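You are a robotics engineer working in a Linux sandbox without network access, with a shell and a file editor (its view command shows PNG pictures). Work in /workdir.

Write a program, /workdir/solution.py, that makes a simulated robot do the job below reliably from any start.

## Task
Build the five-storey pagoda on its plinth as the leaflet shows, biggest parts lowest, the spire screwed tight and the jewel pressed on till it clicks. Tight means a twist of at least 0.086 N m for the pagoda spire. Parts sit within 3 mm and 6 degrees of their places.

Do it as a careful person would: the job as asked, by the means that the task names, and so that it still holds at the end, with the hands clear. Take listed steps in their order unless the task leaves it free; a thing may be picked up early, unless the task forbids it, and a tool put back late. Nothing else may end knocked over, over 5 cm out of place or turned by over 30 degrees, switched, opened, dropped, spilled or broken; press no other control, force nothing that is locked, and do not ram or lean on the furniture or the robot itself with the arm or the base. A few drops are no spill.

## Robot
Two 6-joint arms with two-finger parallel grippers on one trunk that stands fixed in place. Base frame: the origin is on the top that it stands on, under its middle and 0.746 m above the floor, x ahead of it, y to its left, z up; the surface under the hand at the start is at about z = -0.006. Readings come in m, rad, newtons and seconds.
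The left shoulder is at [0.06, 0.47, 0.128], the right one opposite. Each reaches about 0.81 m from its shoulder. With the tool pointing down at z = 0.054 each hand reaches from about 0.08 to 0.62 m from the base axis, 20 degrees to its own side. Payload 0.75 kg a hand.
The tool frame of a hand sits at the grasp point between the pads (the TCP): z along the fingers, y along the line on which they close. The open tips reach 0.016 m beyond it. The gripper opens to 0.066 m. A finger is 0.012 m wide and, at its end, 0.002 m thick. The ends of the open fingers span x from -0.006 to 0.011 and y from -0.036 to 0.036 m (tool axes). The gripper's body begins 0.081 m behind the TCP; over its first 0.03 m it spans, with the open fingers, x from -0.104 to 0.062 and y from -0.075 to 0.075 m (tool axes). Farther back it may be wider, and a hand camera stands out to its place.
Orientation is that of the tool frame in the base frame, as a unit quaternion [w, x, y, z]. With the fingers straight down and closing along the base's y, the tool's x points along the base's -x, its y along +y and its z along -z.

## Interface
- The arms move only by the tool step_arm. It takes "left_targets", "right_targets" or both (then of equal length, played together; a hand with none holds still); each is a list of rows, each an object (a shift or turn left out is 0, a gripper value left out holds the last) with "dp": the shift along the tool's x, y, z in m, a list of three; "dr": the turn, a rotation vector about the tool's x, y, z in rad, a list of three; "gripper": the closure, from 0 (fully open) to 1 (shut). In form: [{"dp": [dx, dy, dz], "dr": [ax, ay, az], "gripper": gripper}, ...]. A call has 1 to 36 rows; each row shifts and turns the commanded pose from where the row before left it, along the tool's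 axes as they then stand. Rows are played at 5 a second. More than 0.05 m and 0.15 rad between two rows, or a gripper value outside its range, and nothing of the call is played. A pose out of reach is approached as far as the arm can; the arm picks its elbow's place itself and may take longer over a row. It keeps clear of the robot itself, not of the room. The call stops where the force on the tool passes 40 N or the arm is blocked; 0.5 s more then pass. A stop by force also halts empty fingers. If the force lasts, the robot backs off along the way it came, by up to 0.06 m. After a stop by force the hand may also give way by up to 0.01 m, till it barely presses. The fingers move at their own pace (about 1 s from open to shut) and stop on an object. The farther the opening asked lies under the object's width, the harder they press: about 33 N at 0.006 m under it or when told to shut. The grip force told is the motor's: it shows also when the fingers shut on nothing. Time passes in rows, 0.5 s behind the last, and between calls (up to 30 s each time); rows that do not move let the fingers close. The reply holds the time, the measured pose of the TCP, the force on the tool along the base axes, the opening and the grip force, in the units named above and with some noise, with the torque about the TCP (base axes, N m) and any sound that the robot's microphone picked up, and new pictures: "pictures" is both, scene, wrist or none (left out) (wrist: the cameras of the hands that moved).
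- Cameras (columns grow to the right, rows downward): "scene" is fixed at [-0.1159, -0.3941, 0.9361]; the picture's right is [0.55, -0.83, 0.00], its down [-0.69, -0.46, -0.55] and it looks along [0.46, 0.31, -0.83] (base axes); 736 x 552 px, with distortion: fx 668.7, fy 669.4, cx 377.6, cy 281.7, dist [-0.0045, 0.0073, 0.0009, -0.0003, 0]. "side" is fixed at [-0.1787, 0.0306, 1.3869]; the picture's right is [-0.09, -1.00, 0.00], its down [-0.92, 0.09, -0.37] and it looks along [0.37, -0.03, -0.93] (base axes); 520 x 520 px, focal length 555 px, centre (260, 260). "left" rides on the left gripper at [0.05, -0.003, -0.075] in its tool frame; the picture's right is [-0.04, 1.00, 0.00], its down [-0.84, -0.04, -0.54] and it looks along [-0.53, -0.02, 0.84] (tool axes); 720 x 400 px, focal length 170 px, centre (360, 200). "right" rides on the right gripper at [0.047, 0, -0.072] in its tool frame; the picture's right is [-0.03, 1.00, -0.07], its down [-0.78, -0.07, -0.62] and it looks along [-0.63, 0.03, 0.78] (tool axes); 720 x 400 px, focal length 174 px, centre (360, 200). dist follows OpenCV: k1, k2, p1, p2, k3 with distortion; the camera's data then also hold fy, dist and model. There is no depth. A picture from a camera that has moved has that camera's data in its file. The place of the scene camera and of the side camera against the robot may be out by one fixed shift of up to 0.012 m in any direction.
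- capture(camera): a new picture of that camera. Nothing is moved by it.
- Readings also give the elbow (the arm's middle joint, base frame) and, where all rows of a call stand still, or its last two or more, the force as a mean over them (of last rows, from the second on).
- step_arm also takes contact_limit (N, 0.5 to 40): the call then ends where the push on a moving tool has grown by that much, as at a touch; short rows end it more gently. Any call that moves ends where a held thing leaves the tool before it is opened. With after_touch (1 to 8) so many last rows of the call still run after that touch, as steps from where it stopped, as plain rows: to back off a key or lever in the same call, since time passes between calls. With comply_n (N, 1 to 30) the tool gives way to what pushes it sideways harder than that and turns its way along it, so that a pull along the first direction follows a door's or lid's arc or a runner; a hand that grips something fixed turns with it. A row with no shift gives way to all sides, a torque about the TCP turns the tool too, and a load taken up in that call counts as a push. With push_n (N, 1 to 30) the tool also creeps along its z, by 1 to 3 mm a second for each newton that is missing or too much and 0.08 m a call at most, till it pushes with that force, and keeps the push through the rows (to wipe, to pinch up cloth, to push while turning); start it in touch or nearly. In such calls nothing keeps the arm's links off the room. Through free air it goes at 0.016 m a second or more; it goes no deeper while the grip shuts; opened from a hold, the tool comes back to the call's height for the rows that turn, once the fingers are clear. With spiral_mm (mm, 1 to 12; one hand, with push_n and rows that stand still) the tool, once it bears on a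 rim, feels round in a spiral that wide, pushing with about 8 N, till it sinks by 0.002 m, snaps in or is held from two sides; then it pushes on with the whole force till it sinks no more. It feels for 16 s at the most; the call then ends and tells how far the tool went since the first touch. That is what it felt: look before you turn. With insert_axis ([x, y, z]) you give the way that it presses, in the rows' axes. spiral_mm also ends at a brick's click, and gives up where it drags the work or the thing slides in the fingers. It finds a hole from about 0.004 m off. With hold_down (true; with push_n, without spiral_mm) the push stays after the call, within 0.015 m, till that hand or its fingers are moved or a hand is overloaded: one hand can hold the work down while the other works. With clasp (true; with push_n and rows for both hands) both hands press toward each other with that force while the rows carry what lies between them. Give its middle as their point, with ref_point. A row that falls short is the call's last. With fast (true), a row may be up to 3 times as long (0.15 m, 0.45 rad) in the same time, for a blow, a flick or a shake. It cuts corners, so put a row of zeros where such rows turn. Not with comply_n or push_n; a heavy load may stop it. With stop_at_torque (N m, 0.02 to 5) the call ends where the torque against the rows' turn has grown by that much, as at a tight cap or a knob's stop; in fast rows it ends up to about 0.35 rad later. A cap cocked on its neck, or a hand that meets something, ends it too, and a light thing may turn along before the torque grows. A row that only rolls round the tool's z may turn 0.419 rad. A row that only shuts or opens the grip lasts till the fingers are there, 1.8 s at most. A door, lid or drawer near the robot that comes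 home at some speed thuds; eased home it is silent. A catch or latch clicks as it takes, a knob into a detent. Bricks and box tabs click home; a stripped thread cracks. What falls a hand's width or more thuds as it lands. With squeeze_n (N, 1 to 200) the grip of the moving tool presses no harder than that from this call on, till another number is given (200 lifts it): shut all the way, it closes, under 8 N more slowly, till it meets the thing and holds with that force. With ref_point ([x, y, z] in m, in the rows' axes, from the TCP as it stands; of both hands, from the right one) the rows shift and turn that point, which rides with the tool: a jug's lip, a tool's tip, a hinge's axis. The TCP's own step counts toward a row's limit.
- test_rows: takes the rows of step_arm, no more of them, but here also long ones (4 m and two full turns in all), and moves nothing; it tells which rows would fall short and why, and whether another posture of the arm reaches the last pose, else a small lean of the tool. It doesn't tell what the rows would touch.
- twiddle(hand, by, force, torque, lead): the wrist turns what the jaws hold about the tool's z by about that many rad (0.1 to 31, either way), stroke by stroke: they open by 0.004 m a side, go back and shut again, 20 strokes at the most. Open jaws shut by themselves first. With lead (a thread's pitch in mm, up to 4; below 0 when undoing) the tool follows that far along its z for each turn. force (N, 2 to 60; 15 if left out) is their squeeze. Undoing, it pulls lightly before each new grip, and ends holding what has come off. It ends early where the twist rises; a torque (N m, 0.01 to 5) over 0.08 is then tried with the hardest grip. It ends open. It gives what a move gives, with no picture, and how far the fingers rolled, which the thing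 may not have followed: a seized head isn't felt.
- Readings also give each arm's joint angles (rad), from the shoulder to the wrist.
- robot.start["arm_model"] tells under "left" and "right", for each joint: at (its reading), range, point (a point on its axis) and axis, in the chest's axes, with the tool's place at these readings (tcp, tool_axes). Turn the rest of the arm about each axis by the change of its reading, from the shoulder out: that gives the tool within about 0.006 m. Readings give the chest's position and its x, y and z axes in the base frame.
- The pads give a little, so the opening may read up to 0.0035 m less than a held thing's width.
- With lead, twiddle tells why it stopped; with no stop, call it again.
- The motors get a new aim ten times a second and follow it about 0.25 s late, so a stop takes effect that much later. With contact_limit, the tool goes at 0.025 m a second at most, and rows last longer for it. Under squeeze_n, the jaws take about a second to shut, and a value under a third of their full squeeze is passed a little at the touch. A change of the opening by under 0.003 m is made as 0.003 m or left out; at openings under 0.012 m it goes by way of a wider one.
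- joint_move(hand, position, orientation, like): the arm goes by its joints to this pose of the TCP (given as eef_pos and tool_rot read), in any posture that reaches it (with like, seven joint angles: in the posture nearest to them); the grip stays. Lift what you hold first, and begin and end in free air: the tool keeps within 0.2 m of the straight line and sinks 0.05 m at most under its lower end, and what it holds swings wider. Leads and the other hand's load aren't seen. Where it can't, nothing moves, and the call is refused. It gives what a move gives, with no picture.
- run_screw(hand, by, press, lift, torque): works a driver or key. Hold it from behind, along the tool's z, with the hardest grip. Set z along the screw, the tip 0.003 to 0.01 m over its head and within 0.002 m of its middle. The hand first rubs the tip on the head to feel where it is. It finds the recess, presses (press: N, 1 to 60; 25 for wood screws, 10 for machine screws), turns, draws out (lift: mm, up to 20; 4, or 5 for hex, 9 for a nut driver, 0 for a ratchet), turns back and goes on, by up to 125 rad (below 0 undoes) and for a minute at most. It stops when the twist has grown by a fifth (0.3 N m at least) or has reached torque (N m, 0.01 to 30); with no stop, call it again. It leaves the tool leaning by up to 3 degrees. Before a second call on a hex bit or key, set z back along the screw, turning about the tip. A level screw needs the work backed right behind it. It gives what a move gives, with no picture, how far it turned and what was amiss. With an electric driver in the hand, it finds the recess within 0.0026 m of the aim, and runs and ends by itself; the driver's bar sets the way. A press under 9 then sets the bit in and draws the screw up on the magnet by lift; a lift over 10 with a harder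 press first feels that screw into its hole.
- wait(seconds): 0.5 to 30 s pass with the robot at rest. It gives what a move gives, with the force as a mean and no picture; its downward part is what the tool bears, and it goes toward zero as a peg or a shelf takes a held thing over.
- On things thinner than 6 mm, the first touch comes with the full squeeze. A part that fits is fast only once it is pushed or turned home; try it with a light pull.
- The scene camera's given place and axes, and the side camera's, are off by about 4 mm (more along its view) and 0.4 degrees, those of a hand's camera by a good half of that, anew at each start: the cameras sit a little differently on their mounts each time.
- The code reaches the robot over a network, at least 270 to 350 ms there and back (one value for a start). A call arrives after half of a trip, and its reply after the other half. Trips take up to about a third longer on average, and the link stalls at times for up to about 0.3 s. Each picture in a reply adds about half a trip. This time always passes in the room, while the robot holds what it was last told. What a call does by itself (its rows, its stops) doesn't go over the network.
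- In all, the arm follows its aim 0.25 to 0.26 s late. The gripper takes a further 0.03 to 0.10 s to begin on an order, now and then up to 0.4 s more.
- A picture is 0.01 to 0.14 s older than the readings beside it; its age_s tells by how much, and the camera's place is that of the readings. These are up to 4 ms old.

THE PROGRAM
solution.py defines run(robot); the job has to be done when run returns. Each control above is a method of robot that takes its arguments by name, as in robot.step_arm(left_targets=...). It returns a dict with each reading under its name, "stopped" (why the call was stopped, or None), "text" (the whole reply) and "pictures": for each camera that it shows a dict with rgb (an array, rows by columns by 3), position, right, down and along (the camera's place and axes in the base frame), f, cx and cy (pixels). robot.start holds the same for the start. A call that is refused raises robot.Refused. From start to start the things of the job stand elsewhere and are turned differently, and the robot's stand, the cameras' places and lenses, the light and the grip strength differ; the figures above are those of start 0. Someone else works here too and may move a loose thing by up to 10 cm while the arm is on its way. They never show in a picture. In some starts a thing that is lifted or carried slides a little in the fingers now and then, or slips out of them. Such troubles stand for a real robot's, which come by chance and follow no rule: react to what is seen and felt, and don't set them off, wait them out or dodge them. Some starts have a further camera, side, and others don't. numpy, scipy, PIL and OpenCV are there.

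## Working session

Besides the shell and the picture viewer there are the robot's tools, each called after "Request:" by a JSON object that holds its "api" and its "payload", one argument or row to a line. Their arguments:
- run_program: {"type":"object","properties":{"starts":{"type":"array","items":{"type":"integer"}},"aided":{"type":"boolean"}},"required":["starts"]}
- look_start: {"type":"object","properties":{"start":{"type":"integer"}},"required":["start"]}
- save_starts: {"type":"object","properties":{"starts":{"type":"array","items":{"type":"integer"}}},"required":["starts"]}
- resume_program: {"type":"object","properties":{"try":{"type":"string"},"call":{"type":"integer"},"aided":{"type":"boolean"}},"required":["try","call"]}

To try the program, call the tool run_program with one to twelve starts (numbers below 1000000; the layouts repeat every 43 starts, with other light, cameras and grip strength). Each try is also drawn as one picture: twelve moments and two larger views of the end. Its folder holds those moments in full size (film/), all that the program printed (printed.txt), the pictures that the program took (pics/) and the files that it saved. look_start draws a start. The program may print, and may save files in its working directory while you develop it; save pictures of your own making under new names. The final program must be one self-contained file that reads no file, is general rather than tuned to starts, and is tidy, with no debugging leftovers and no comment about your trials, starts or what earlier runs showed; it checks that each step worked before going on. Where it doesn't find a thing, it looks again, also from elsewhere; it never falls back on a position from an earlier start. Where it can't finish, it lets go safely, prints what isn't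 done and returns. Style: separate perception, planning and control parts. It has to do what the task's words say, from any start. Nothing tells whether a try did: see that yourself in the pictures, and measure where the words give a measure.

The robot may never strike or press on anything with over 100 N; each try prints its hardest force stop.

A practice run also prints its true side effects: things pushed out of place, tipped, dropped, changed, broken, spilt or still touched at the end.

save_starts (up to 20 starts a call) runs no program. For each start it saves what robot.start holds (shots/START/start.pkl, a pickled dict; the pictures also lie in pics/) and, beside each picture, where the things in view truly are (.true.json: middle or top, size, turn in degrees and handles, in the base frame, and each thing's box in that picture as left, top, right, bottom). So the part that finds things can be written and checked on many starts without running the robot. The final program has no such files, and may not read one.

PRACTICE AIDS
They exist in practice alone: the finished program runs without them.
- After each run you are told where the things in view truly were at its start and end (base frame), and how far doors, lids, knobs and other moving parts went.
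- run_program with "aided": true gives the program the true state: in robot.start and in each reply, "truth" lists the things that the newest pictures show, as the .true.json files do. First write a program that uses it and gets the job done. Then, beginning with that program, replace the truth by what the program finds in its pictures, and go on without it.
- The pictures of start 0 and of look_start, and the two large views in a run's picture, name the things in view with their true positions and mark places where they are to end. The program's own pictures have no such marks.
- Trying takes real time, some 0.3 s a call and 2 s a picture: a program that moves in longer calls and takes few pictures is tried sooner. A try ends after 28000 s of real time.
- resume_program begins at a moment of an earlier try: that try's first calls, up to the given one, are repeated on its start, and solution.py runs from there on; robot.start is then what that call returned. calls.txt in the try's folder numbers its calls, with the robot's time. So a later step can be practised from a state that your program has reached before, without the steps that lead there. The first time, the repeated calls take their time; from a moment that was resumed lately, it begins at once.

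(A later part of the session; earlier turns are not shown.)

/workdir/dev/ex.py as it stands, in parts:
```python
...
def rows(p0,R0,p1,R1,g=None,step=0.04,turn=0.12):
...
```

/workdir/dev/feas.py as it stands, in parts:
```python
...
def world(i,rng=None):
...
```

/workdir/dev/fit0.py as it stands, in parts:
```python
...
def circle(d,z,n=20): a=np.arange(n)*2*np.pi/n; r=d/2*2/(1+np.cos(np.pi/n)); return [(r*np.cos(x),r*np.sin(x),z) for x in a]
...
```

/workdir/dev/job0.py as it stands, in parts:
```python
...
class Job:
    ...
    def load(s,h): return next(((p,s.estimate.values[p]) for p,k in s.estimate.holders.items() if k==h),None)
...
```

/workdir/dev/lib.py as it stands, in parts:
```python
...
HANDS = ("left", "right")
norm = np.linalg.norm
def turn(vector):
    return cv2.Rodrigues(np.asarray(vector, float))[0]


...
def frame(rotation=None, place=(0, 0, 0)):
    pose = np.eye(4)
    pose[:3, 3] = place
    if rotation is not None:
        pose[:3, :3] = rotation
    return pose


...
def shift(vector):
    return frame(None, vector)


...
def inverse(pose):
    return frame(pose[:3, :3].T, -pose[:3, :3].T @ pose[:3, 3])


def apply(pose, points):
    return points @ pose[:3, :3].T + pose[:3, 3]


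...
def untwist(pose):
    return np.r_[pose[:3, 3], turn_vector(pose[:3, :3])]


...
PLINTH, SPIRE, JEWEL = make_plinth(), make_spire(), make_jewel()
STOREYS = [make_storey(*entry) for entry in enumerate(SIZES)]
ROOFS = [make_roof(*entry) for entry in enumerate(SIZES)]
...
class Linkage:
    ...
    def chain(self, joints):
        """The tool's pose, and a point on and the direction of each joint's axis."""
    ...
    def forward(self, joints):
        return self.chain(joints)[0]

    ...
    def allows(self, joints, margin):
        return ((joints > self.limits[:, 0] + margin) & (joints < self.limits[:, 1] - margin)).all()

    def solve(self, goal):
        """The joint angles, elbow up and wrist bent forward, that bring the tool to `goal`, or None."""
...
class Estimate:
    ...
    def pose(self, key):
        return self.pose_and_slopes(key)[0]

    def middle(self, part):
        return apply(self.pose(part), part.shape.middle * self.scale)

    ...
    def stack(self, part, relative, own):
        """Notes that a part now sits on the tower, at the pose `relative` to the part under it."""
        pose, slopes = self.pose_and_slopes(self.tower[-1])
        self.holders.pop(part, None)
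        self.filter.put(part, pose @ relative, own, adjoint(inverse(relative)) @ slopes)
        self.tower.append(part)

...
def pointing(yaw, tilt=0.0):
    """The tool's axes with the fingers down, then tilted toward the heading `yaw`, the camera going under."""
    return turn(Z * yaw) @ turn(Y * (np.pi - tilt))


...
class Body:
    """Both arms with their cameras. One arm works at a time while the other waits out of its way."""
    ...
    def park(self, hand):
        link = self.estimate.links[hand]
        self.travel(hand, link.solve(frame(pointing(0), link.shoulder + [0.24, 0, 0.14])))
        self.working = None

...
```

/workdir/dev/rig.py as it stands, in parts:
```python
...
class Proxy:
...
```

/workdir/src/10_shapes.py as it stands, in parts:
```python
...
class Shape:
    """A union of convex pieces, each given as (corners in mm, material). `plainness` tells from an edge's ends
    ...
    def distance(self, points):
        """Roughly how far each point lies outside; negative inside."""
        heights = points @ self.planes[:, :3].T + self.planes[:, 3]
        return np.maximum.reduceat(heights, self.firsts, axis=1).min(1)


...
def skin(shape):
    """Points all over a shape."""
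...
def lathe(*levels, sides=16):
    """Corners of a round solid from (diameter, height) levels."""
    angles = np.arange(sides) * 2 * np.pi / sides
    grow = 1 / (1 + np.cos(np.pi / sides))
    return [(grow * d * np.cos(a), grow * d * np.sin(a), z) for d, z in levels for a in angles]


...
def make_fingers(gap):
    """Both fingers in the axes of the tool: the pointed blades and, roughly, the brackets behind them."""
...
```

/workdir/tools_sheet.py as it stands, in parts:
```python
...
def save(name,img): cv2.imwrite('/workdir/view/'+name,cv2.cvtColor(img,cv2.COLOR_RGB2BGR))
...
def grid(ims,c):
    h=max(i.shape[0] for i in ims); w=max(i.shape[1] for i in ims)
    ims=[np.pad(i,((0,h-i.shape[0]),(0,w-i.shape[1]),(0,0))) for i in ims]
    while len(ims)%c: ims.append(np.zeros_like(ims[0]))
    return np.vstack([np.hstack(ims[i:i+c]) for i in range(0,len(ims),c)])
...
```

```bash
cd /workdir && cat dev/feas.py dev/du.py | head -80; python3 - <<'P'
import sys; sys.path.insert(0,'/workdir/dev')
from feas import *
for i in range(43):
    E=world(i); m=E.middle(JEWEL); s=E.middle(SPIRE); f=E.links['right'].foot
    print(i,m.round(3),'r %.3f'%min(norm((m-E.links[h].foot)[:2]) for h in HANDS),'up' if E.pose(JEWEL)[2,2]>.8 else '',s.round(2),'r %.3f'%min(norm((s-E.links[h].foot)[:2]) for h in HANDS), 'sq r %.3f'%min(norm((E.middle(p)-E.links[h].foot)[:2]) for h in HANDS for p in STOREYS+ROOFS)) if min(norm((m-E.links[h].foot)[:2]) for h in HANDS)<.24 else 0
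print(f,E.links['right'].shoulder,E.links['right'].limits,E.links['right'].links)
P
```

```text
from du import *
def world(i,rng=None):
    st=load(i); T=truth(i); E=Estimate(st); s=T['pagoda plinth']['size'][0]/.1205; E.values['scale'][:]=s
    tz=T['pagoda plinth']['foot_top_z'][0]
    for p in PARTS:
        t=T[tname(p)]
        if p.round and t['tilt']>30:
            a=t['yaw']*DEG if rng is None else rng.uniform(0,6.28)
            P=frame(turn(Z*a)@turn(Y*t['tilt']*DEG),t['centre'])@shift(-p.shape.middle*s)
        else: P=tpose(t,p,s)
        E.filter.put(p,P,spread(1,1))
    E.tower=[PLINTH]
    t=T.get('pagoda leaflet',dict(yaw=-90,centre=[.66,0,0])); a=(t['yaw']+90)*DEG; a=wrap(a,np.pi); E.fixtures['leaflet']=LEAFLET,frame(turn(Z*a),[t['centre'][0]-.096*np.cos(a),t['centre'][1]-.096*np.sin(a),tz])
    for n in ('storey board','roof board'):
        t=T[n]; q=(GROUND-t['centre'][:2])@turn(Z*t['yaw']*DEG)[:2,:2]; E.felt|=(np.abs(q)<np.array(t['size'][:2])/2-.004).all(-1)
    for h in HANDS: L=E.links[h]; E.joints[h]=L.solve(frame(pointing(0),L.shoulder+[.24,0,.14]))
    return E
if __name__=='__main__':
  for i in map(int,sys.argv[1:]):
    E=world(i,np.random.default_rng(i)); out=[]; t0=time.time()
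    for p in PARTS[1:]:
        P=Planner(E,p); k=P.pick()
        if k is None: out.append(short(p)+':NONE')
        else:
            tl=np.arctan2(-k.grip[2,0],-k.grip[2,2])/DEG
            if p.round or k.cost>2 or k.interim is not None: out.append('%s:%s%d/%.1f%s'%(short(p),k.hand[0],round(tl),k.cost,'' if k.interim is None else ' RELAY'))
        E.stack(p,shift(Z*E.tower[-1].seat*E.scale),spread(.1,.1))
        if p is SPIRE:
            k=Planner(E,p).strokes(); out.append('scr:%s%d/%d'%(k.hand[0],round(k.tilt/DEG),round((k.first-k.last)/DEG)) if k else 'scr:NONE')
        if p is JEWEL:
            P=Planner(E,p); c,h,y=P.press(); out.append('pr:%s%d/%.1f'%(h[0],wrap(y-np.pi-P.around[h].outward(E.middle(p)))/DEG,c))
    print(i,*out,'%.0fs'%(time.time()-t0),flush=True)
import sys,os; os.environ['OMP_NUM_THREADS']=os.environ['OPENBLAS_NUM_THREADS']='1'; sys.path[:0]=['/workdir','/workdir/dev']
from lib import *; import lib
from tools_sheet import load,truth,save,grid,zoom,rd,crop
import pickle,time,glob
np.set_printoptions(precision=2,suppress=True,linewidth=200)
def tname(p): return {'plinth':'pagoda plinth','spire':'pagoda spire','jewel':'spire jewel'}.get(p.name) or p.name.replace(' ',' pagoda ')
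BY={p.name:p for p in PARTS}
def draw(pic,things,z=2,only=None,cols=None):
    im=zoom(np.clip(pic.rgb,0,255).astype(np.uint8),z)
    for i,(s,M) in enumerate(things):
        if only is not None and i not in only: continue
        o=pic.outline(s,M,things[:i]+things[i+1:],3/z)
        u=np.round((pic.project(apply(M,o.points))+0.5)*z-0.5).astype(int)
        im[u[:,1],u[:,0]]=cols[i] if cols else (0,255,0)
    return im
def campose(p): return frame_of_axes([p['right'],p['down'],p['along']],p['position'])
def tpose(t,part,s):
    R=turn(Z*t['yaw']*DEG); return frame(R,np.array(t['centre'])-[0,0,part.height*s/2])
def short(p): return p.kind[:2]+(str((STOREYS+ROOFS).index(p)%5) if p.kind in('storey','roof') else '')
def shot(S,p,size=220,pose=None):
    E=S.estimate; M=(inverse(E.camera(S.hand))@E.pose(p) if pose is None else pose)@E.sized; pic=S.picture
    u=pic.project(apply(M,p.shape.points)); c=(u.min(0)+u.max(0))/2; w=min(400,np.ptp(u,axis=0).max()*1.3+10); z=size/w
    im=cv2.warpAffine(np.clip(pic.rgb,0,255).astype(np.uint8),np.c_[np.eye(2)*z,size/2-c*z],(size,size),flags=cv2.INTER_CUBIC)
    o=pic.outline(p.shape,M,S.things([p]),4/z); v=np.clip(((pic.project(apply(M,o.points))-c)*z+size/2).round().astype(int),0,size-1); im[v[:,1],v[:,0]]=(0,255,0)
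    cv2.putText(im,short(p)+' %.2f/%d'%S.seen.get(p,(0,0)),(2,12),0,.45,(255,255,0)); return im
import copyreg
def _part(n): return BY[n]
copyreg.pickle(Part,lambda p:(_part,(p.name,)))
0 [ 0.21 -0.38  0.01] r 0.173 up [ 0.41 -0.35  0.01] r 0.369 sq r 0.265
1 [ 0.22 -0.37  0.  ] r 0.188  [ 0.36 -0.36  0.01] r 0.313 sq r 0.170
2 [ 0.06 -0.27  0.01] r 0.205  [ 0.13 -0.28  0.01] r 0.199 sq r 0.216
3 [ 0.15 -0.32  0.01] r 0.175  [ 0.37 -0.38  0.02] r 0.323 sq r 0.235
4 [ 0.2  -0.45  0.01] r 0.144  [ 0.36 -0.45  0.01] r 0.300 sq r 0.168
5 [ 0.11 -0.36  0.01] r 0.120  [ 0.43 -0.41  0.01] r 0.371 sq r 0.205
6 [ 0.27 -0.43  0.01] r 0.213 up [ 0.33 -0.43  0.01] r 0.277 sq r 0.247
7 [ 0.18 -0.3   0.01] r 0.208  [ 0.37 -0.25  0.02] r 0.381 sq r 0.227
8 [ 0.2  -0.33  0.  ] r 0.202  [ 0.3  -0.31  0.01] r 0.289 sq r 0.192
9 [ 0.27 -0.4   0.  ] r 0.224  [ 0.36 -0.37  0.01] r 0.318 sq r 0.212
10 [ 0.21 -0.36  0.  ] r 0.183  [ 0.46 -0.31  0.01] r 0.427 sq r 0.190
13 [ 0.25 -0.4   0.01] r 0.205  [ 0.46 -0.38  0.01] r 0.412 sq r 0.237
14 [ 0.15 -0.27  0.01] r 0.219  [ 0.41 -0.28  0.02] r 0.398 sq r 0.223
15 [ 0.29 -0.44  0.01] r 0.230  [ 0.35 -0.4   0.01] r 0.300 sq r 0.258
16 [ 0.17 -0.36  0.  ] r 0.152  [ 0.38 -0.39  0.01] r 0.334 sq r 0.216
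17 [ 0.21 -0.32  0.01] r 0.212  [ 0.44 -0.18  0.02] r 0.481 sq r 0.188
18 [ 0.14 -0.3   0.  ] r 0.190  [ 0.32 -0.29  0.04] r 0.319 sq r 0.293
19 [ 0.08 -0.24  0.  ] r 0.234  [ 0.31 -0.37  0.  ] r 0.271 sq r 0.244
20 [ 0.24 -0.33  0.01] r 0.235  [ 0.31 -0.37  0.  ] r 0.272 sq r 0.276
21 [ 0.06 -0.31  0.  ] r 0.156  [ 0.31 -0.33  0.01] r 0.283 sq r 0.258
22 [ 0.2  -0.3   0.01] r 0.220  [ 0.36 -0.32  0.01] r 0.337 sq r 0.261
23 [ 0.15 -0.33 -0.  ] r 0.168  [ 0.2  -0.36 -0.  ] r 0.173 sq r 0.265
24 [ 0.12 -0.27 -0.  ] r 0.213  [ 0.25 -0.32  0.  ] r 0.242 sq r 0.347
26 [ 0.13 -0.34  0.  ] r 0.151  [ 0.38 -0.39  0.01] r 0.332 sq r 0.236
27 [ 0.21 -0.33  0.  ] r 0.209  [ 0.42 -0.34  0.  ] r 0.379 sq r 0.166
28 [ 0.29 -0.42  0.  ] r 0.240  [ 0.39 -0.42  0.  ] r 0.335 sq r 0.200
29 [ 0.12 -0.36  0.01] r 0.128  [ 0.19 -0.34  0.02] r 0.185 sq r 0.169
32 [ 0.16 -0.28 -0.  ] r 0.219  [ 0.33 -0.35 -0.  ] r 0.298 sq r 0.250
33 [ 0.18 -0.4   0.01] r 0.139  [ 0.47 -0.39  0.01] r 0.414 sq r 0.269
34 [ 0.21 -0.32  0.01] r 0.209  [ 0.37 -0.34  0.01] r 0.338 sq r 0.197
35 [ 0.18 -0.3   0.  ] r 0.207  [ 0.43 -0.3   0.01] r 0.407 sq r 0.166
36 [ 0.02 -0.29 -0.  ] r 0.185  [ 0.14 -0.32  0.01] r 0.165 sq r 0.173
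37 [ 0.01 -0.33 -0.  ] r 0.150  [ 0.26 -0.37  0.01] r 0.219 sq r 0.142
38 [ 0.18 -0.28 -0.  ] r 0.222  [ 0.49 -0.11  0.01] r 0.562 sq r 0.268
39 [ 0.07 -0.32  0.  ] r 0.147  [ 0.27 -0.34  0.01] r 0.243 sq r 0.235
40 [ 0.14 -0.3   0.01] r 0.183  [ 0.3  -0.32  0.01] r 0.280 sq r 0.192
41 [ 0.23 -0.4  -0.  ] r 0.189  [ 0.54 -0.29  0.  ] r 0.516 sq r 0.234
42 [ 0.14 -0.27  0.  ] r 0.218  [ 0.39 -0.26  0.01] r 0.387 sq r 0.221
[ 0.06 -0.47  0.08] [ 0.06 -0.47  0.13] [[-3.05  3.05]
 [-1.82  1.22]
 [ 0.03  3.11]
 [-3.05  3.05]
 [-1.83  2.2 ]
 [-3.05  3.05]] [[0.   0.   0.05]
 [0.06 0.   0.3 ]
 [0.   0.   0.2 ]
 [0.   0.   0.1 ]
 [0.   0.   0.1 ]
 [0.   0.   0.09]]
```

```bash
cd /workdir && cat > solution.py <<'E'
import sys; sys.path.insert(0,'/workdir/dev')
from rig import *
def run(robot):
    px=Proxy(robot); B=Body(px); B.park('right'); A=B.arms['right']; L=A.link; rng=np.random.default_rng(0); out=[]
    t0=time.time()
    while len(out)<900 and time.time()-t0<420:
        r=rng.uniform(.10,.24); a=rng.uniform(0,110)*DEG; yaw=rng.uniform(0,360)*DEG; tilt=rng.uniform(-60,60)*DEG; roll=rng.uniform(-20,20)*DEG; z=rng.uniform(.015,.04)
        T=frame(pointing(yaw,tilt)@turn(X*roll),[L.foot[0]+r*np.cos(a),L.foot[1]+r*np.sin(a),z]); q=L.solve(T)
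        if q is None or not L.allows(q,0.02): continue
        cur=A.command; rows=[]
        for s in (.34,.67,1):
            P=L.forward(A.joints+(q-A.joints)*s); st=untwist(inverse(cur)@P); cur=P; rows.append(dict(dp=st[:3].tolist(),dr=st[3:].tolist()))
        try: rep=robot.test_rows(right_targets=rows)
        except robot.Refused as e: print(e); continue
        out.append((T,q,{k:v for k,v in rep.items() if k not in('pictures',)}))
        if len(out)<2: print(rep['text'][:600])
    pickle.dump((L,out),open('probe.pkl','wb')); print(len(out),time.time()-t0)
E
```

```text
(no output)
```

Request:
{"api": "run_program", "payload": {
  "starts": [5],
  "aided": true
}}

```text
start 5: the program ran to its end; ended at 273 s after 901 calls; force stops 0; side effects: none; picture: runs/034_start5/film.png
truly, at the start (base frame, m): pagoda plinth middle [0.281, -0.029, 0.013], turned -118.0 degrees; biggest pagoda storey middle [0.166, -0.261, 0.034], turned 46.0 degrees; biggest pagoda roof middle [0.481, 0.274, 0.016], turned -156.0 degrees; big pagoda storey middle [0.395, -0.319, 0.03], turned -153.0 degrees; big pagoda roof middle [0.278, 0.167, 0.016], turned -14.0 degrees; medium pagoda storey middle [0.149, -0.177, 0.023], turned 81.0 degrees; medium pagoda roof middle [0.401, 0.111, 0.016], turned -106.0 degrees; small pagoda storey middle [0.22, -0.342, 0.03], turned 89.0 degrees; small pagoda roof middle [0.245, 0.322, 0.014], turned -88.0 degrees; smallest pagoda storey middle [0.299, -0.309, 0.032], turned -94.0 degrees; smallest pagoda roof middle [0.251, -0.197, 0.016], turned -101.0 degrees; pagoda spire middle [0.426, -0.411, 0.007], turned 169.0 degrees; spire jewel middle [0.107, -0.36, 0.005], turned -126.0 degrees; storey board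 middle [0.284, -0.274, 0.006], turned -107.0 degrees; roof board middle [0.368, 0.217, 0.002], turned -109.0 degrees; pagoda leaflet middle [0.595, -0.106, 0.131], turned -103.0 degrees
truly, at the end (base frame, m): pagoda plinth middle [0.281, -0.029, 0.013], turned -118.0 degrees; biggest pagoda storey middle [0.166, -0.261, 0.034], turned 46.0 degrees; biggest pagoda roof middle [0.481, 0.274, 0.016], turned -156.0 degrees; big pagoda storey middle [0.395, -0.319, 0.03], turned -153.0 degrees; big pagoda roof middle [0.278, 0.167, 0.016], turned -14.0 degrees; medium pagoda storey middle [0.149, -0.177, 0.023], turned 81.0 degrees; medium pagoda roof middle [0.401, 0.111, 0.016], turned -106.0 degrees; small pagoda storey middle [0.22, -0.342, 0.03], turned 89.0 degrees; small pagoda roof middle [0.245, 0.322, 0.014], turned -88.0 degrees; smallest pagoda storey middle [0.299, -0.309, 0.032], turned -94.0 degrees; smallest pagoda roof middle [0.251, -0.197, 0.016], turned -101.0 degrees; pagoda spire middle [0.426, -0.411, 0.007], turned 169.0 degrees; spire jewel middle [0.107, -0.36, 0.005], turned -126.0 degrees; storey board middle [0.284, -0.274, 0.006], turned -107.0 degrees; roof board middle [0.368, 0.217, 0.002], turned -109.0 degrees
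every row is in reach
900 213.81053233146667
```

```bash
cd /workdir && cat > dev/probe.py <<'E'
from feas import *
import re
L,out=pickle.load(open('/workdir/runs/034_start5/probe.pkl','rb'))
from collections import Counter
print(Counter(re.sub(r'[\d.]+','#',o[2]['text'])[:130] for o in out).most_common(8))
foot=apply(shift(L.foot*[1,1,0]),skin(ARM_FOOT)); mast=skin(MAST)
D=[]
for T,q,rep in out:
    bad='body' in rep['text'] or 'itself' in rep['text']; ok='every row' in rep['text']
    piv=L.chain(q)[1]
    arm=np.vstack([np.linspace(piv[2],piv[4],15),np.linspace(piv[4],apply(T,-.14*Z),4)])
    c=np.vstack([foot,mast])
    D.append((ok,bad,PALM.distance(apply(inverse(T),c)).min(),make_fingers(.066).distance(apply(inverse(T),c)).min(),cKDTree(c).query(arm)[0].min()-.04,*q))
D=np.array(D); m=D[:,2:5].min(1)
if __name__=='__main__':
  for lo in np.arange(-.04,.09,.01):
    s=(m>=lo)&(m<lo+.01); print('%.2f'%lo,s.sum(),'ok',D[s,0].sum(),'body',D[s,1].sum())
E
cd dev; python3 probe.py
```

```text
[('every row is in reach', 464), ("right hand would fall short: row # (row #: the arm would meet the robot's body; short by # m and # rad; no clear posture reaches t", 421), ("right hand would fall short: row #, # (row #: the arm would meet the robot's body; short by # m and # rad; no clear posture reache", 14), ("right hand would fall short: row # (row #: the arm would meet the robot's body; short by # m and # rad; another posture of the arm", 1)]
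-0.04 91 ok 1.0 body 90.0
-0.03 71 ok 4.0 body 67.0
-0.02 73 ok 3.0 body 70.0
-0.01 84 ok 15.0 body 69.0
0.00 103 ok 34.0 body 69.0
0.01 109 ok 66.0 body 43.0
0.02 128 ok 100.0 body 28.0
0.03 85 ok 85.0 body 0.0
0.04 66 ok 66.0 body 0.0
0.05 53 ok 53.0 body 0.0
0.06 20 ok 20.0 body 0.0
0.07 14 ok 14.0 body 0.0
0.08 2 ok 2.0 body 0.0
```

View /workdir/runs/034_start5/film.png

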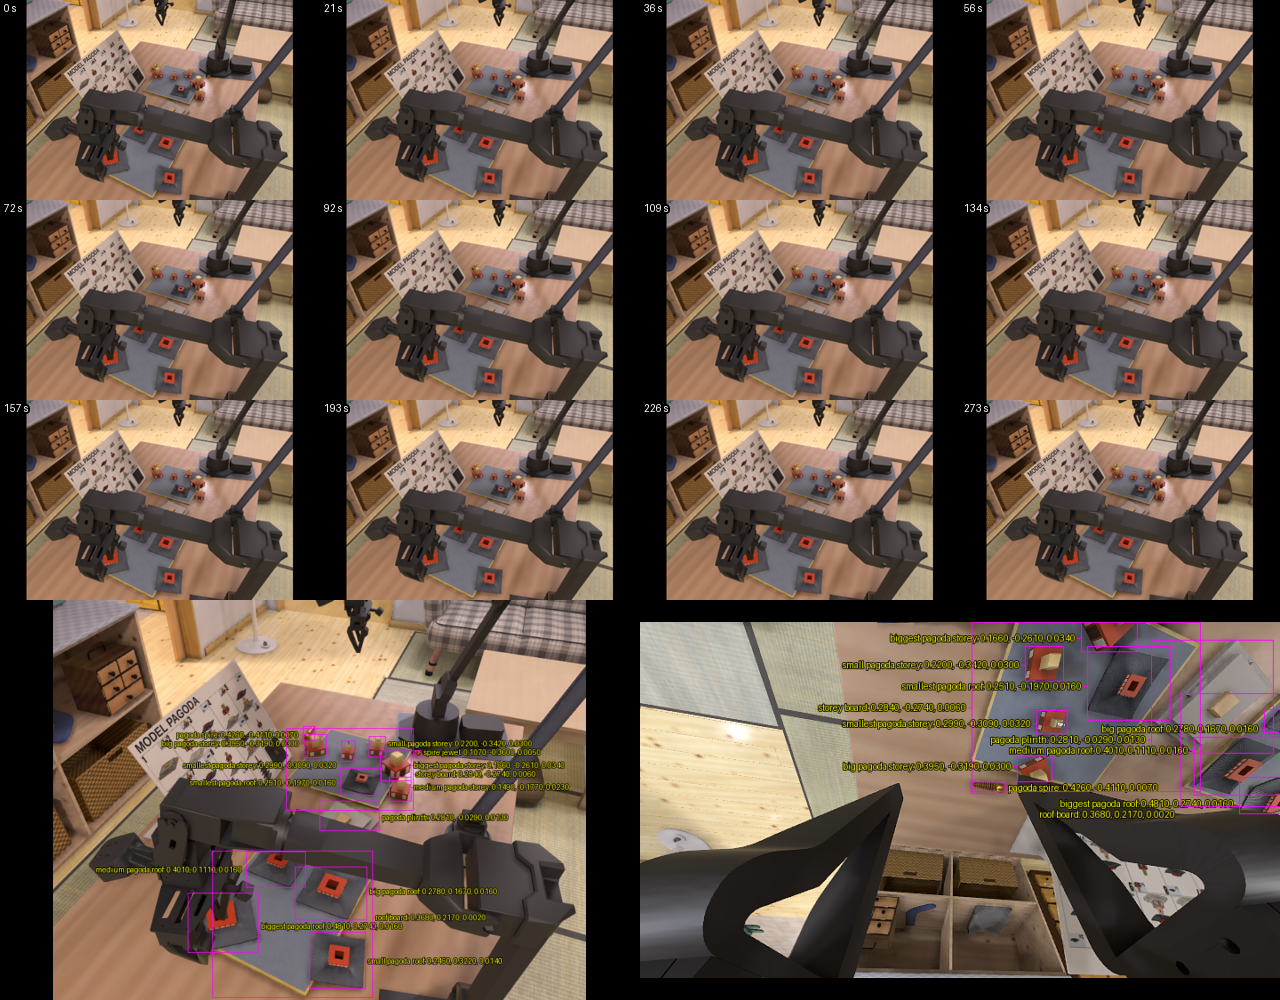

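```bash
cd /workdir/dev && cat > probe2.py <<'E'
from probe import *
from scipy.optimize import minimize
ok=D[:,0]>0
Ts=np.array([inverse(o[0]) for o in out]); qs=np.array([o[1] for o in out])
def sdbox(P,lo,hi):
    q=np.maximum(lo-P,P-hi); return norm(np.maximum(q,0),axis=-1)+np.minimum(q.max(-1),0)
a=np.arange(24)*np.pi/12
def model(p):
    R,H=p[:2]/1000
    pts=np.array([[L.foot[0]+R*np.cos(t),L.foot[1]+R*np.sin(t),z] for t in a for z in np.linspace(0,H,7)])
    P=(np.einsum('nij,kj->nki',Ts[:,:3,:3],pts)+Ts[:,None,:3,3])*1000
    cap=np.einsum('nij,nkj->nki',Ts[:,:3,:3],UP)*1000+Ts[:,None,:3,3]*1000
    ds=[]
    for b in p[3:].reshape(-1,5):
        lo=np.array([b[0],-b[2],b[3]]); hi=np.array([b[1],b[2],b[4]])
        ds+= [sdbox(P,lo,hi).min(1),sdbox(cap,lo,hi).min(1)-p[2]]
    return np.array(ds)
UP=np.array([np.linspace(L.chain(q)[1][1],L.chain(q)[1][1]+turn(Z*q[0])@turn(Y*q[1])@Z*.25,10) for q in qs])
p0=np.array([62,90,40, -45,64,79,-150,-78, -125,-45,45,-160,-76, -20,20,60,-80,-20, -5,10,38,-20,16.])
def loss(p): 
    d=model(p).min(0)-10; return np.logaddexp(0,-np.where(ok,d,-d)/2).sum()+((p-p0)**2).sum()/800
r=minimize(loss,p0,method='L-BFGS-B',options=dict(eps=.3,maxiter=50)); d=model(r.x)
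print(r.x[:3],r.x[3:].reshape(-1,5).round(),'wrong',((d.min(0)>10)!=ok).sum(),Counter(d.argmin(0)[~ok]))
m=d.min(0)-10
for lo in range(-16,16,4):
    s=(m>=lo)&(m<lo+4); print(lo,s.sum(),ok[s].sum())
E
time python3 probe2.py
```

```text
[('every row is in reach', 464), ("right hand would fall short: row # (row #: the arm would meet the robot's body; short by # m and # rad; no clear posture reaches t", 421), ("right hand would fall short: row #, # (row #: the arm would meet the robot's body; short by # m and # rad; no clear posture reache", 14), ("right hand would fall short: row # (row #: the arm would meet the robot's body; short by # m and # rad; another posture of the arm", 1)]
[103.52  75.95  39.87] [[ -32.   25.   67. -119.  -65.]
 [ -88.  -45.   25. -161.  -82.]
 [ -13.   19.   57.  -80.  -31.]
 [   6.   -2.   40.  -20.   19.]] wrong 31 Counter({np.int64(4): 205, np.int64(0): 126, np.int64(2): 35, np.int64(1): 27, np.int64(6): 26, np.int64(3): 17})
-16 49 0
-12 39 0
-8 50 0
-4 42 17
0 36 28
4 37 33
8 35 35
12 22 21
real	2m10.259s
user	1m46.645s
sys	0m18.211s
```

```bash
cd /workdir/dev && cat > probe3.py <<'E'
from probe import *
from scipy.optimize import minimize
ok=D[:,0]>0
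Ts=np.array([shift(-L.foot*[1,1,0])@o[0] for o in out]); qs=np.array([o[1] for o in out])
def pts(sh): return np.einsum('nij,kj->nki',Ts[:,:3,:3],sh)+Ts[:,None,:3,3]
def edgepts(sh,n=5): return np.unique(np.vstack([np.linspace(a,b,n) for a,b,_ in sh.edges]).round(4),axis=0)
F=make_fingers(.066); FP=pts(F.points)
Ti=np.array([inverse(o[0]) for o in out])
UP=np.array([np.linspace(L.chain(q)[1][1],L.chain(q)[1][1]+turn(Z*q[0])@turn(Y*q[1])@Z*.25,10) for q in qs]); cap=np.einsum('nij,nkj->nki',Ti[:,:3,:3],UP)+Ti[:,None,:3,3]
def model(p):
    foot=Shape([(box((-200,p[0]),(-p[1],p[1]),(-6,p[2]))+lathe((p[3],p[4]),sides=8),ROBOT)])
    palm=Shape([(box((p[5],p[6]),(-p[7],p[7]),(-150,p[8])),ROBOT),(box((p[9],-45),(-p[10],p[10]),(-160,p[11])),ROBOT)])
    PP=pts(edgepts(palm,3))
    return np.array([foot.distance(FP.reshape(-1,3)).reshape(len(Ts),-1).min(1)*1000,foot.distance(PP.reshape(-1,3)).reshape(len(Ts),-1).min(1)*1000,palm.distance(cap.reshape(-1,3)).reshape(len(Ts),-1).min(1)*1000-p[12]])-p[13]
p0=np.array([102,102,0,125,79, -45,64,79,-78,-125,45,-76,35,12.])
def loss(p): 
    d=model(p).min(0); return np.logaddexp(0,-np.where(ok,d,-d)/2).sum()+((p-p0)**2).sum()/800
print('wrong0',((model(p0).min(0)>0)!=ok).sum())
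r=minimize(loss,p0,method='L-BFGS-B',options=dict(eps=.3,maxiter=50)); d=model(r.x)
print(r.x.round(),'wrong',((d.min(0)>0)!=ok).sum(),Counter(d.argmin(0)[~ok]))
m=d.min(0)
for lo in range(-12,12,3):
    s=(m>=lo)&(m<lo+3); print(lo,s.sum(),ok[s].sum())
E
time python3 probe3.py | tail -n +2
```

```text
wrong0 82
[  79.   64.  -20.  149.  115.  -38.   38.   27.  -78.  -77.   35. -116.   29.   20.] wrong 40 Counter({np.int64(0): 325, np.int64(1): 105, np.int64(2): 6})
-12 21 0
-9 20 1
-6 24 7
-3 29 13
0 24 11
3 16 14
6 13 10
9 23 22
real	0m23.087s
user	0m19.407s
sys	0m2.873s
```

```bash
cd /workdir/dev && cat > probe4.py <<'E'
from probe import *
ok=D[:,0]>0
Ts=np.array([shift(-L.foot*[1,1,0])@o[0] for o in out])
F=make_fingers(.066); sk=skin(Shape([(c*1000,1) for c,m in zip(F.corners,F.materials) if m==FINGER]))
P=(np.einsum('nij,kj->nki',Ts[:,:3,:3],sk)+Ts[:,None,:3,3])*1000
Q=P[ok].reshape(-1,3); ims=[]
for lo,hi in((-20,5),(5,20),(20,35),(35,60)):
    im=np.full((400,450,3),255,np.uint8); q=Q[(Q[:,2]>=lo)&(Q[:,2]<hi)]
    u=((q[:,0]+50)*2).astype(int); v=(400-q[:,1]*2).astype(int); k=(u>=0)&(u<450)&(v>=0)&(v<400); im[v[k],u[k]]=0
    cv2.circle(im,(100,400),125,(255,0,0)); cv2.rectangle(im,(0,400-204),(304,400),(0,0,255)); cv2.putText(im,'%d..%d'%(lo,hi),(5,390),0,.5,(0,0,0)); ims.append(im)
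save('s.png',grid(ims,2))
E
python3 probe4.py | tail -n +2
```

```text
(no output)
```

View /workdir/view/s.png

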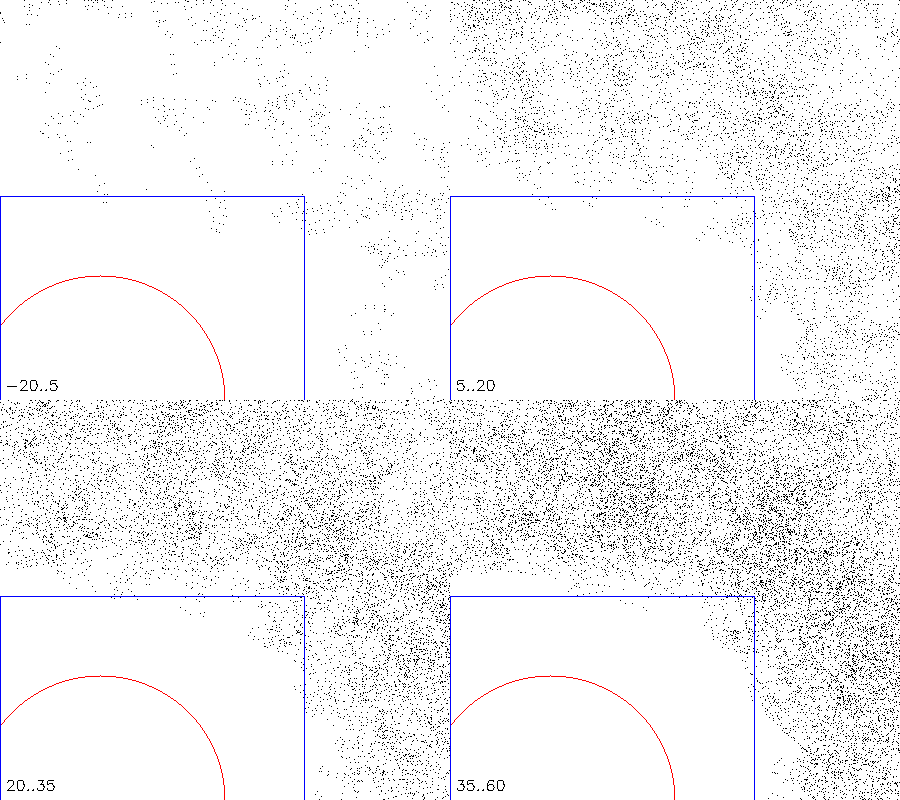

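```bash
cd /workdir && sed -i 's/B.park(.right.); A=B.arms\[.right.\];/B.park("right"); A=B.arms["right"]; A.open_to(.024);/; s/r=rng.uniform(.10,.24)/r=rng.uniform(.09,.2)/; s/z=rng.uniform(.015,.04)/z=rng.uniform(.012,.03) if rng.random()<.7 else rng.uniform(.03,.14)/; s/len(out)<900/len(out)<1500/' solution.py && cat solution.py | head -8
```

```text
import sys; sys.path.insert(0,'/workdir/dev')
from rig import *
def run(robot):
    px=Proxy(robot); B=Body(px); B.park("right"); A=B.arms["right"]; A.open_to(.024); L=A.link; rng=np.random.default_rng(0); out=[]
    t0=time.time()
    while len(out)<1500 and time.time()-t0<420:
        r=rng.uniform(.09,.2); a=rng.uniform(0,110)*DEG; yaw=rng.uniform(0,360)*DEG; tilt=rng.uniform(-60,60)*DEG; roll=rng.uniform(-20,20)*DEG; z=rng.uniform(.012,.03) if rng.random()<.7 else rng.uniform(.03,.14)
        T=frame(pointing(yaw,tilt)@turn(X*roll),[L.foot[0]+r*np.cos(a),L.foot[1]+r*np.sin(a),z]); q=L.solve(T)
```

Request:
{"api": "run_program", "payload": {
  "starts": [5],
  "aided": true
}}

```text
start 5: the program ran to its end; ended at 450 s after 1502 calls; force stops 0; side effects: none; picture: runs/035_start5/film.png
truly, at the start (base frame, m): pagoda plinth middle [0.281, -0.029, 0.013], turned -118.0 degrees; biggest pagoda storey middle [0.166, -0.261, 0.034], turned 46.0 degrees; biggest pagoda roof middle [0.481, 0.274, 0.016], turned -156.0 degrees; big pagoda storey middle [0.395, -0.319, 0.03], turned -153.0 degrees; big pagoda roof middle [0.278, 0.167, 0.016], turned -14.0 degrees; medium pagoda storey middle [0.149, -0.177, 0.023], turned 81.0 degrees; medium pagoda roof middle [0.401, 0.111, 0.016], turned -106.0 degrees; small pagoda storey middle [0.22, -0.342, 0.03], turned 89.0 degrees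; small pagoda roof middle [0.245, 0.322, 0.014], turned -88.0 degrees; smallest pagoda storey middle [0.299, -0.309, 0.032], turned -94.0 degrees; smallest pagoda roof middle [0.251, -0.197, 0.016], turned -101.0 degrees; pagoda spire middle [0.426, -0.411, 0.007], turned 169.0 degrees; spire jewel middle [0.107, -0.36, 0.005], turned -126.0 degrees; storey board middle [0.284, -0.274, 0.006], turned -107.0 degrees; roof board middle [0.368, 0.217, 0.002], turned -109.0 degrees; pagoda leaflet middle [0.595, -0.106, 0.131], turned -103.0 degrees
truly, at the end (base frame, m): pagoda plinth middle [0.281, -0.029, 0.013], turned -118.0 degrees; biggest pagoda storey middle [0.166, -0.261, 0.034], turned 46.0 degrees; biggest pagoda roof middle [0.481, 0.274, 0.016], turned -156.0 degrees; big pagoda storey middle [0.395, -0.319, 0.03], turned -153.0 degrees; big pagoda roof middle [0.278, 0.167, 0.016], turned -14.0 degrees; medium pagoda storey middle [0.149, -0.177, 0.023], turned 81.0 degrees; medium pagoda roof middle [0.401, 0.111, 0.016], turned -106.0 degrees; small pagoda storey middle [0.22, -0.342, 0.03], turned 89.0 degrees; small pagoda roof middle [0.245, 0.322, 0.014], turned -88.0 degrees; smallest pagoda storey middle [0.299, -0.309, 0.032], turned -94.0 degrees; smallest pagoda roof middle [0.251, -0.197, 0.016], turned -101.0 degrees; pagoda spire middle [0.426, -0.411, 0.007], turned 169.0 degrees; spire jewel middle [0.107, -0.36, 0.005], turned -126.0 degrees; storey board middle [0.284, -0.274, 0.006], turned -107.0 degrees; roof board middle [0.368, 0.217, 0.002], turned -109.0 degrees
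every row is in reach
1500 348.43271803855896
```

```bash
cd /workdir/dev && cat > probe5.py <<'E'
from feas import *
from scipy.optimize import minimize
sets=[]
for run,gap in(('034',.066),('035',.024)):
    L,out=pickle.load(open('/workdir/runs/%s_start5/probe.pkl'%run,'rb'))
    ok=np.array(['every row' in o[2]['text'] for o in out]); Ti=np.array([inverse(o[0])@shift(L.foot*[1,1,0]) for o in out]); sets.append((gap,ok,Ti,out))
if __name__=='__main__':
  ims=[]
  for gap,ok,Ti,out in sets:
    for zc in (.04,):
        c=(Ti[:,:3,2]*zc+Ti[:,:3,3])*1000
        for sel,ax in((np.abs(c[:,1])<.6*np.abs(c[:,0]),0),(np.abs(c[:,0])<.6*np.abs(c[:,1]),1)):
            im=np.full((420,500,3),255,np.uint8); rr=np.sign(c[:,ax])*norm(c[:,:2],axis=1)
            for k in range(-200,201,50): cv2.line(im,(250+k,0),(250+k,420),(220,220,220)); cv2.line(im,(0,210+k),(500,210+k),(220,220,220))
            for r,z,o in zip(rr[sel],c[sel,2],ok[sel]): cv2.circle(im,(int(250+r),int(210+z)),2,(0,160,0) if o else (255,0,0),-1)
            cv2.circle(im,(250,210),3,(0,0,0)); ims.append(im)
  save('s.png',grid(ims,2))
E
python3 probe5.py
```

```text
(no output)
```

View /workdir/view/s.png

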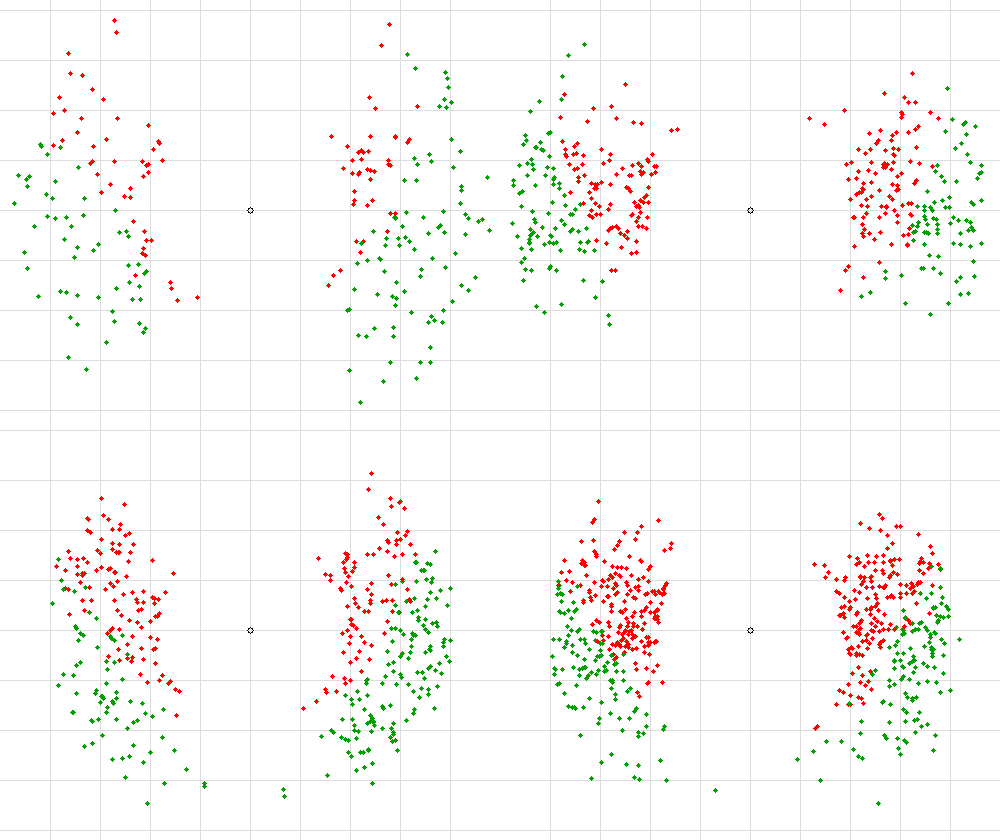

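```bash
cd /workdir/dev && cat > probe6.py <<'E'
from probe5 import *
ok=np.concatenate([s[1] for s in sets]); T=np.array([inverse(t) for s in sets for t in s[2]]); gaps=np.concatenate([[s[0]]*len(s[1]) for s in sets])
FP=np.array([apply(t,make_fingers(g).points) for t,g in zip(T,gaps)])*1000
def pts(sh): return np.einsum('nij,kj->nki',T[:,:3,:3],np.array(sh))+T[:,None,:3,3]*1000
def cyl(P,R,H,m):
    q=np.stack([norm(P[...,:2],axis=-1)-R,P[...,2]-H],-1); return (norm(np.maximum(q,0),axis=-1)+np.minimum(q.max(-1),0)).min(1)-m
def m1(p): return np.array([cyl(FP,*p[:3]),cyl(pts(box((p[3],p[4]),(-p[5],p[5]),(p[6],))),*p[:3]),cyl(pts([(p[7],0,p[8]),(p[9],0,p[10])]),*p[:3])])
def fin(tips,knees):
    P=[]
    for t,g in zip(T,gaps): pass
def m2(p):
    loc=np.array(box((p[11],p[12]),(p[13],),(p[14],))+box((p[15],p[16]),(p[17],),(p[18],)))[None]+gaps[:,None,None]*500*Y
    loc=np.concatenate([loc,loc*[1,-1,1]],1); P=np.einsum('nij,nkj->nki',T[:,:3,:3],loc)+T[:,None,:3,3]*1000
    return np.array([cyl(P,*p[:3]),*m1(p)[1:]])
for model,p0 in((m1,[90,70,15,-35,25,75,-75,-100,-85,62,-80.]),(m2,[90,70,15,-35,25,75,-75,-100,-85,62,-80.,-1,9,2,16,-20,20,22,-40])):
    p0=np.array(p0)
    def loss(p): 
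        d=model(p).min(0); return np.logaddexp(0,-np.where(ok,d,-d)/1.5).clip(0,6).sum()+((p-p0)**2).sum()/800
    r=minimize(loss,p0,method='L-BFGS-B',options=dict(eps=.2,maxiter=80)); d=model(r.x)
    print(r.x.round(),'wrong',((d.min(0)>0)!=ok).sum(),len(ok),Counter(d.argmin(0)[~ok])); m=d.min(0)
    print([(lo,int(((m>=lo)&(m<lo+3)).sum()),int(ok[(m>=lo)&(m<lo+3)].sum())) for lo in range(-15,15,3)])
E
time python3 probe6.py
```

```text
[  62.   68.   42.  -25.   11.   85.  -89. -110. -103.   76.  -99.] wrong 136 2400 Counter({np.int64(0): 884, np.int64(1): 219, np.int64(2): 170})
[(-15, 64, 1), (-12, 55, 3), (-9, 58, 8), (-6, 74, 14), (-3, 69, 30), (0, 63, 40), (3, 53, 36), (6, 70, 60), (9, 63, 60), (12, 60, 55)]
[  78.   75.   43.  -13.    9.   68.  -94. -100. -114.   54.  -99.    1.    1.    3.   -6.  -17.   16.   16.  -45.] wrong 114 2400 Counter({np.int64(0): 812, np.int64(1): 289, np.int64(2): 172})
[(-15, 69, 0), (-12, 64, 1), (-9, 68, 7), (-6, 49, 8), (-3, 63, 31), (0, 57, 34), (3, 65, 48), (6, 74, 69), (9, 48, 46), (12, 59, 56)]
real	1m30.133s
user	1m20.632s
sys	0m5.511s
```

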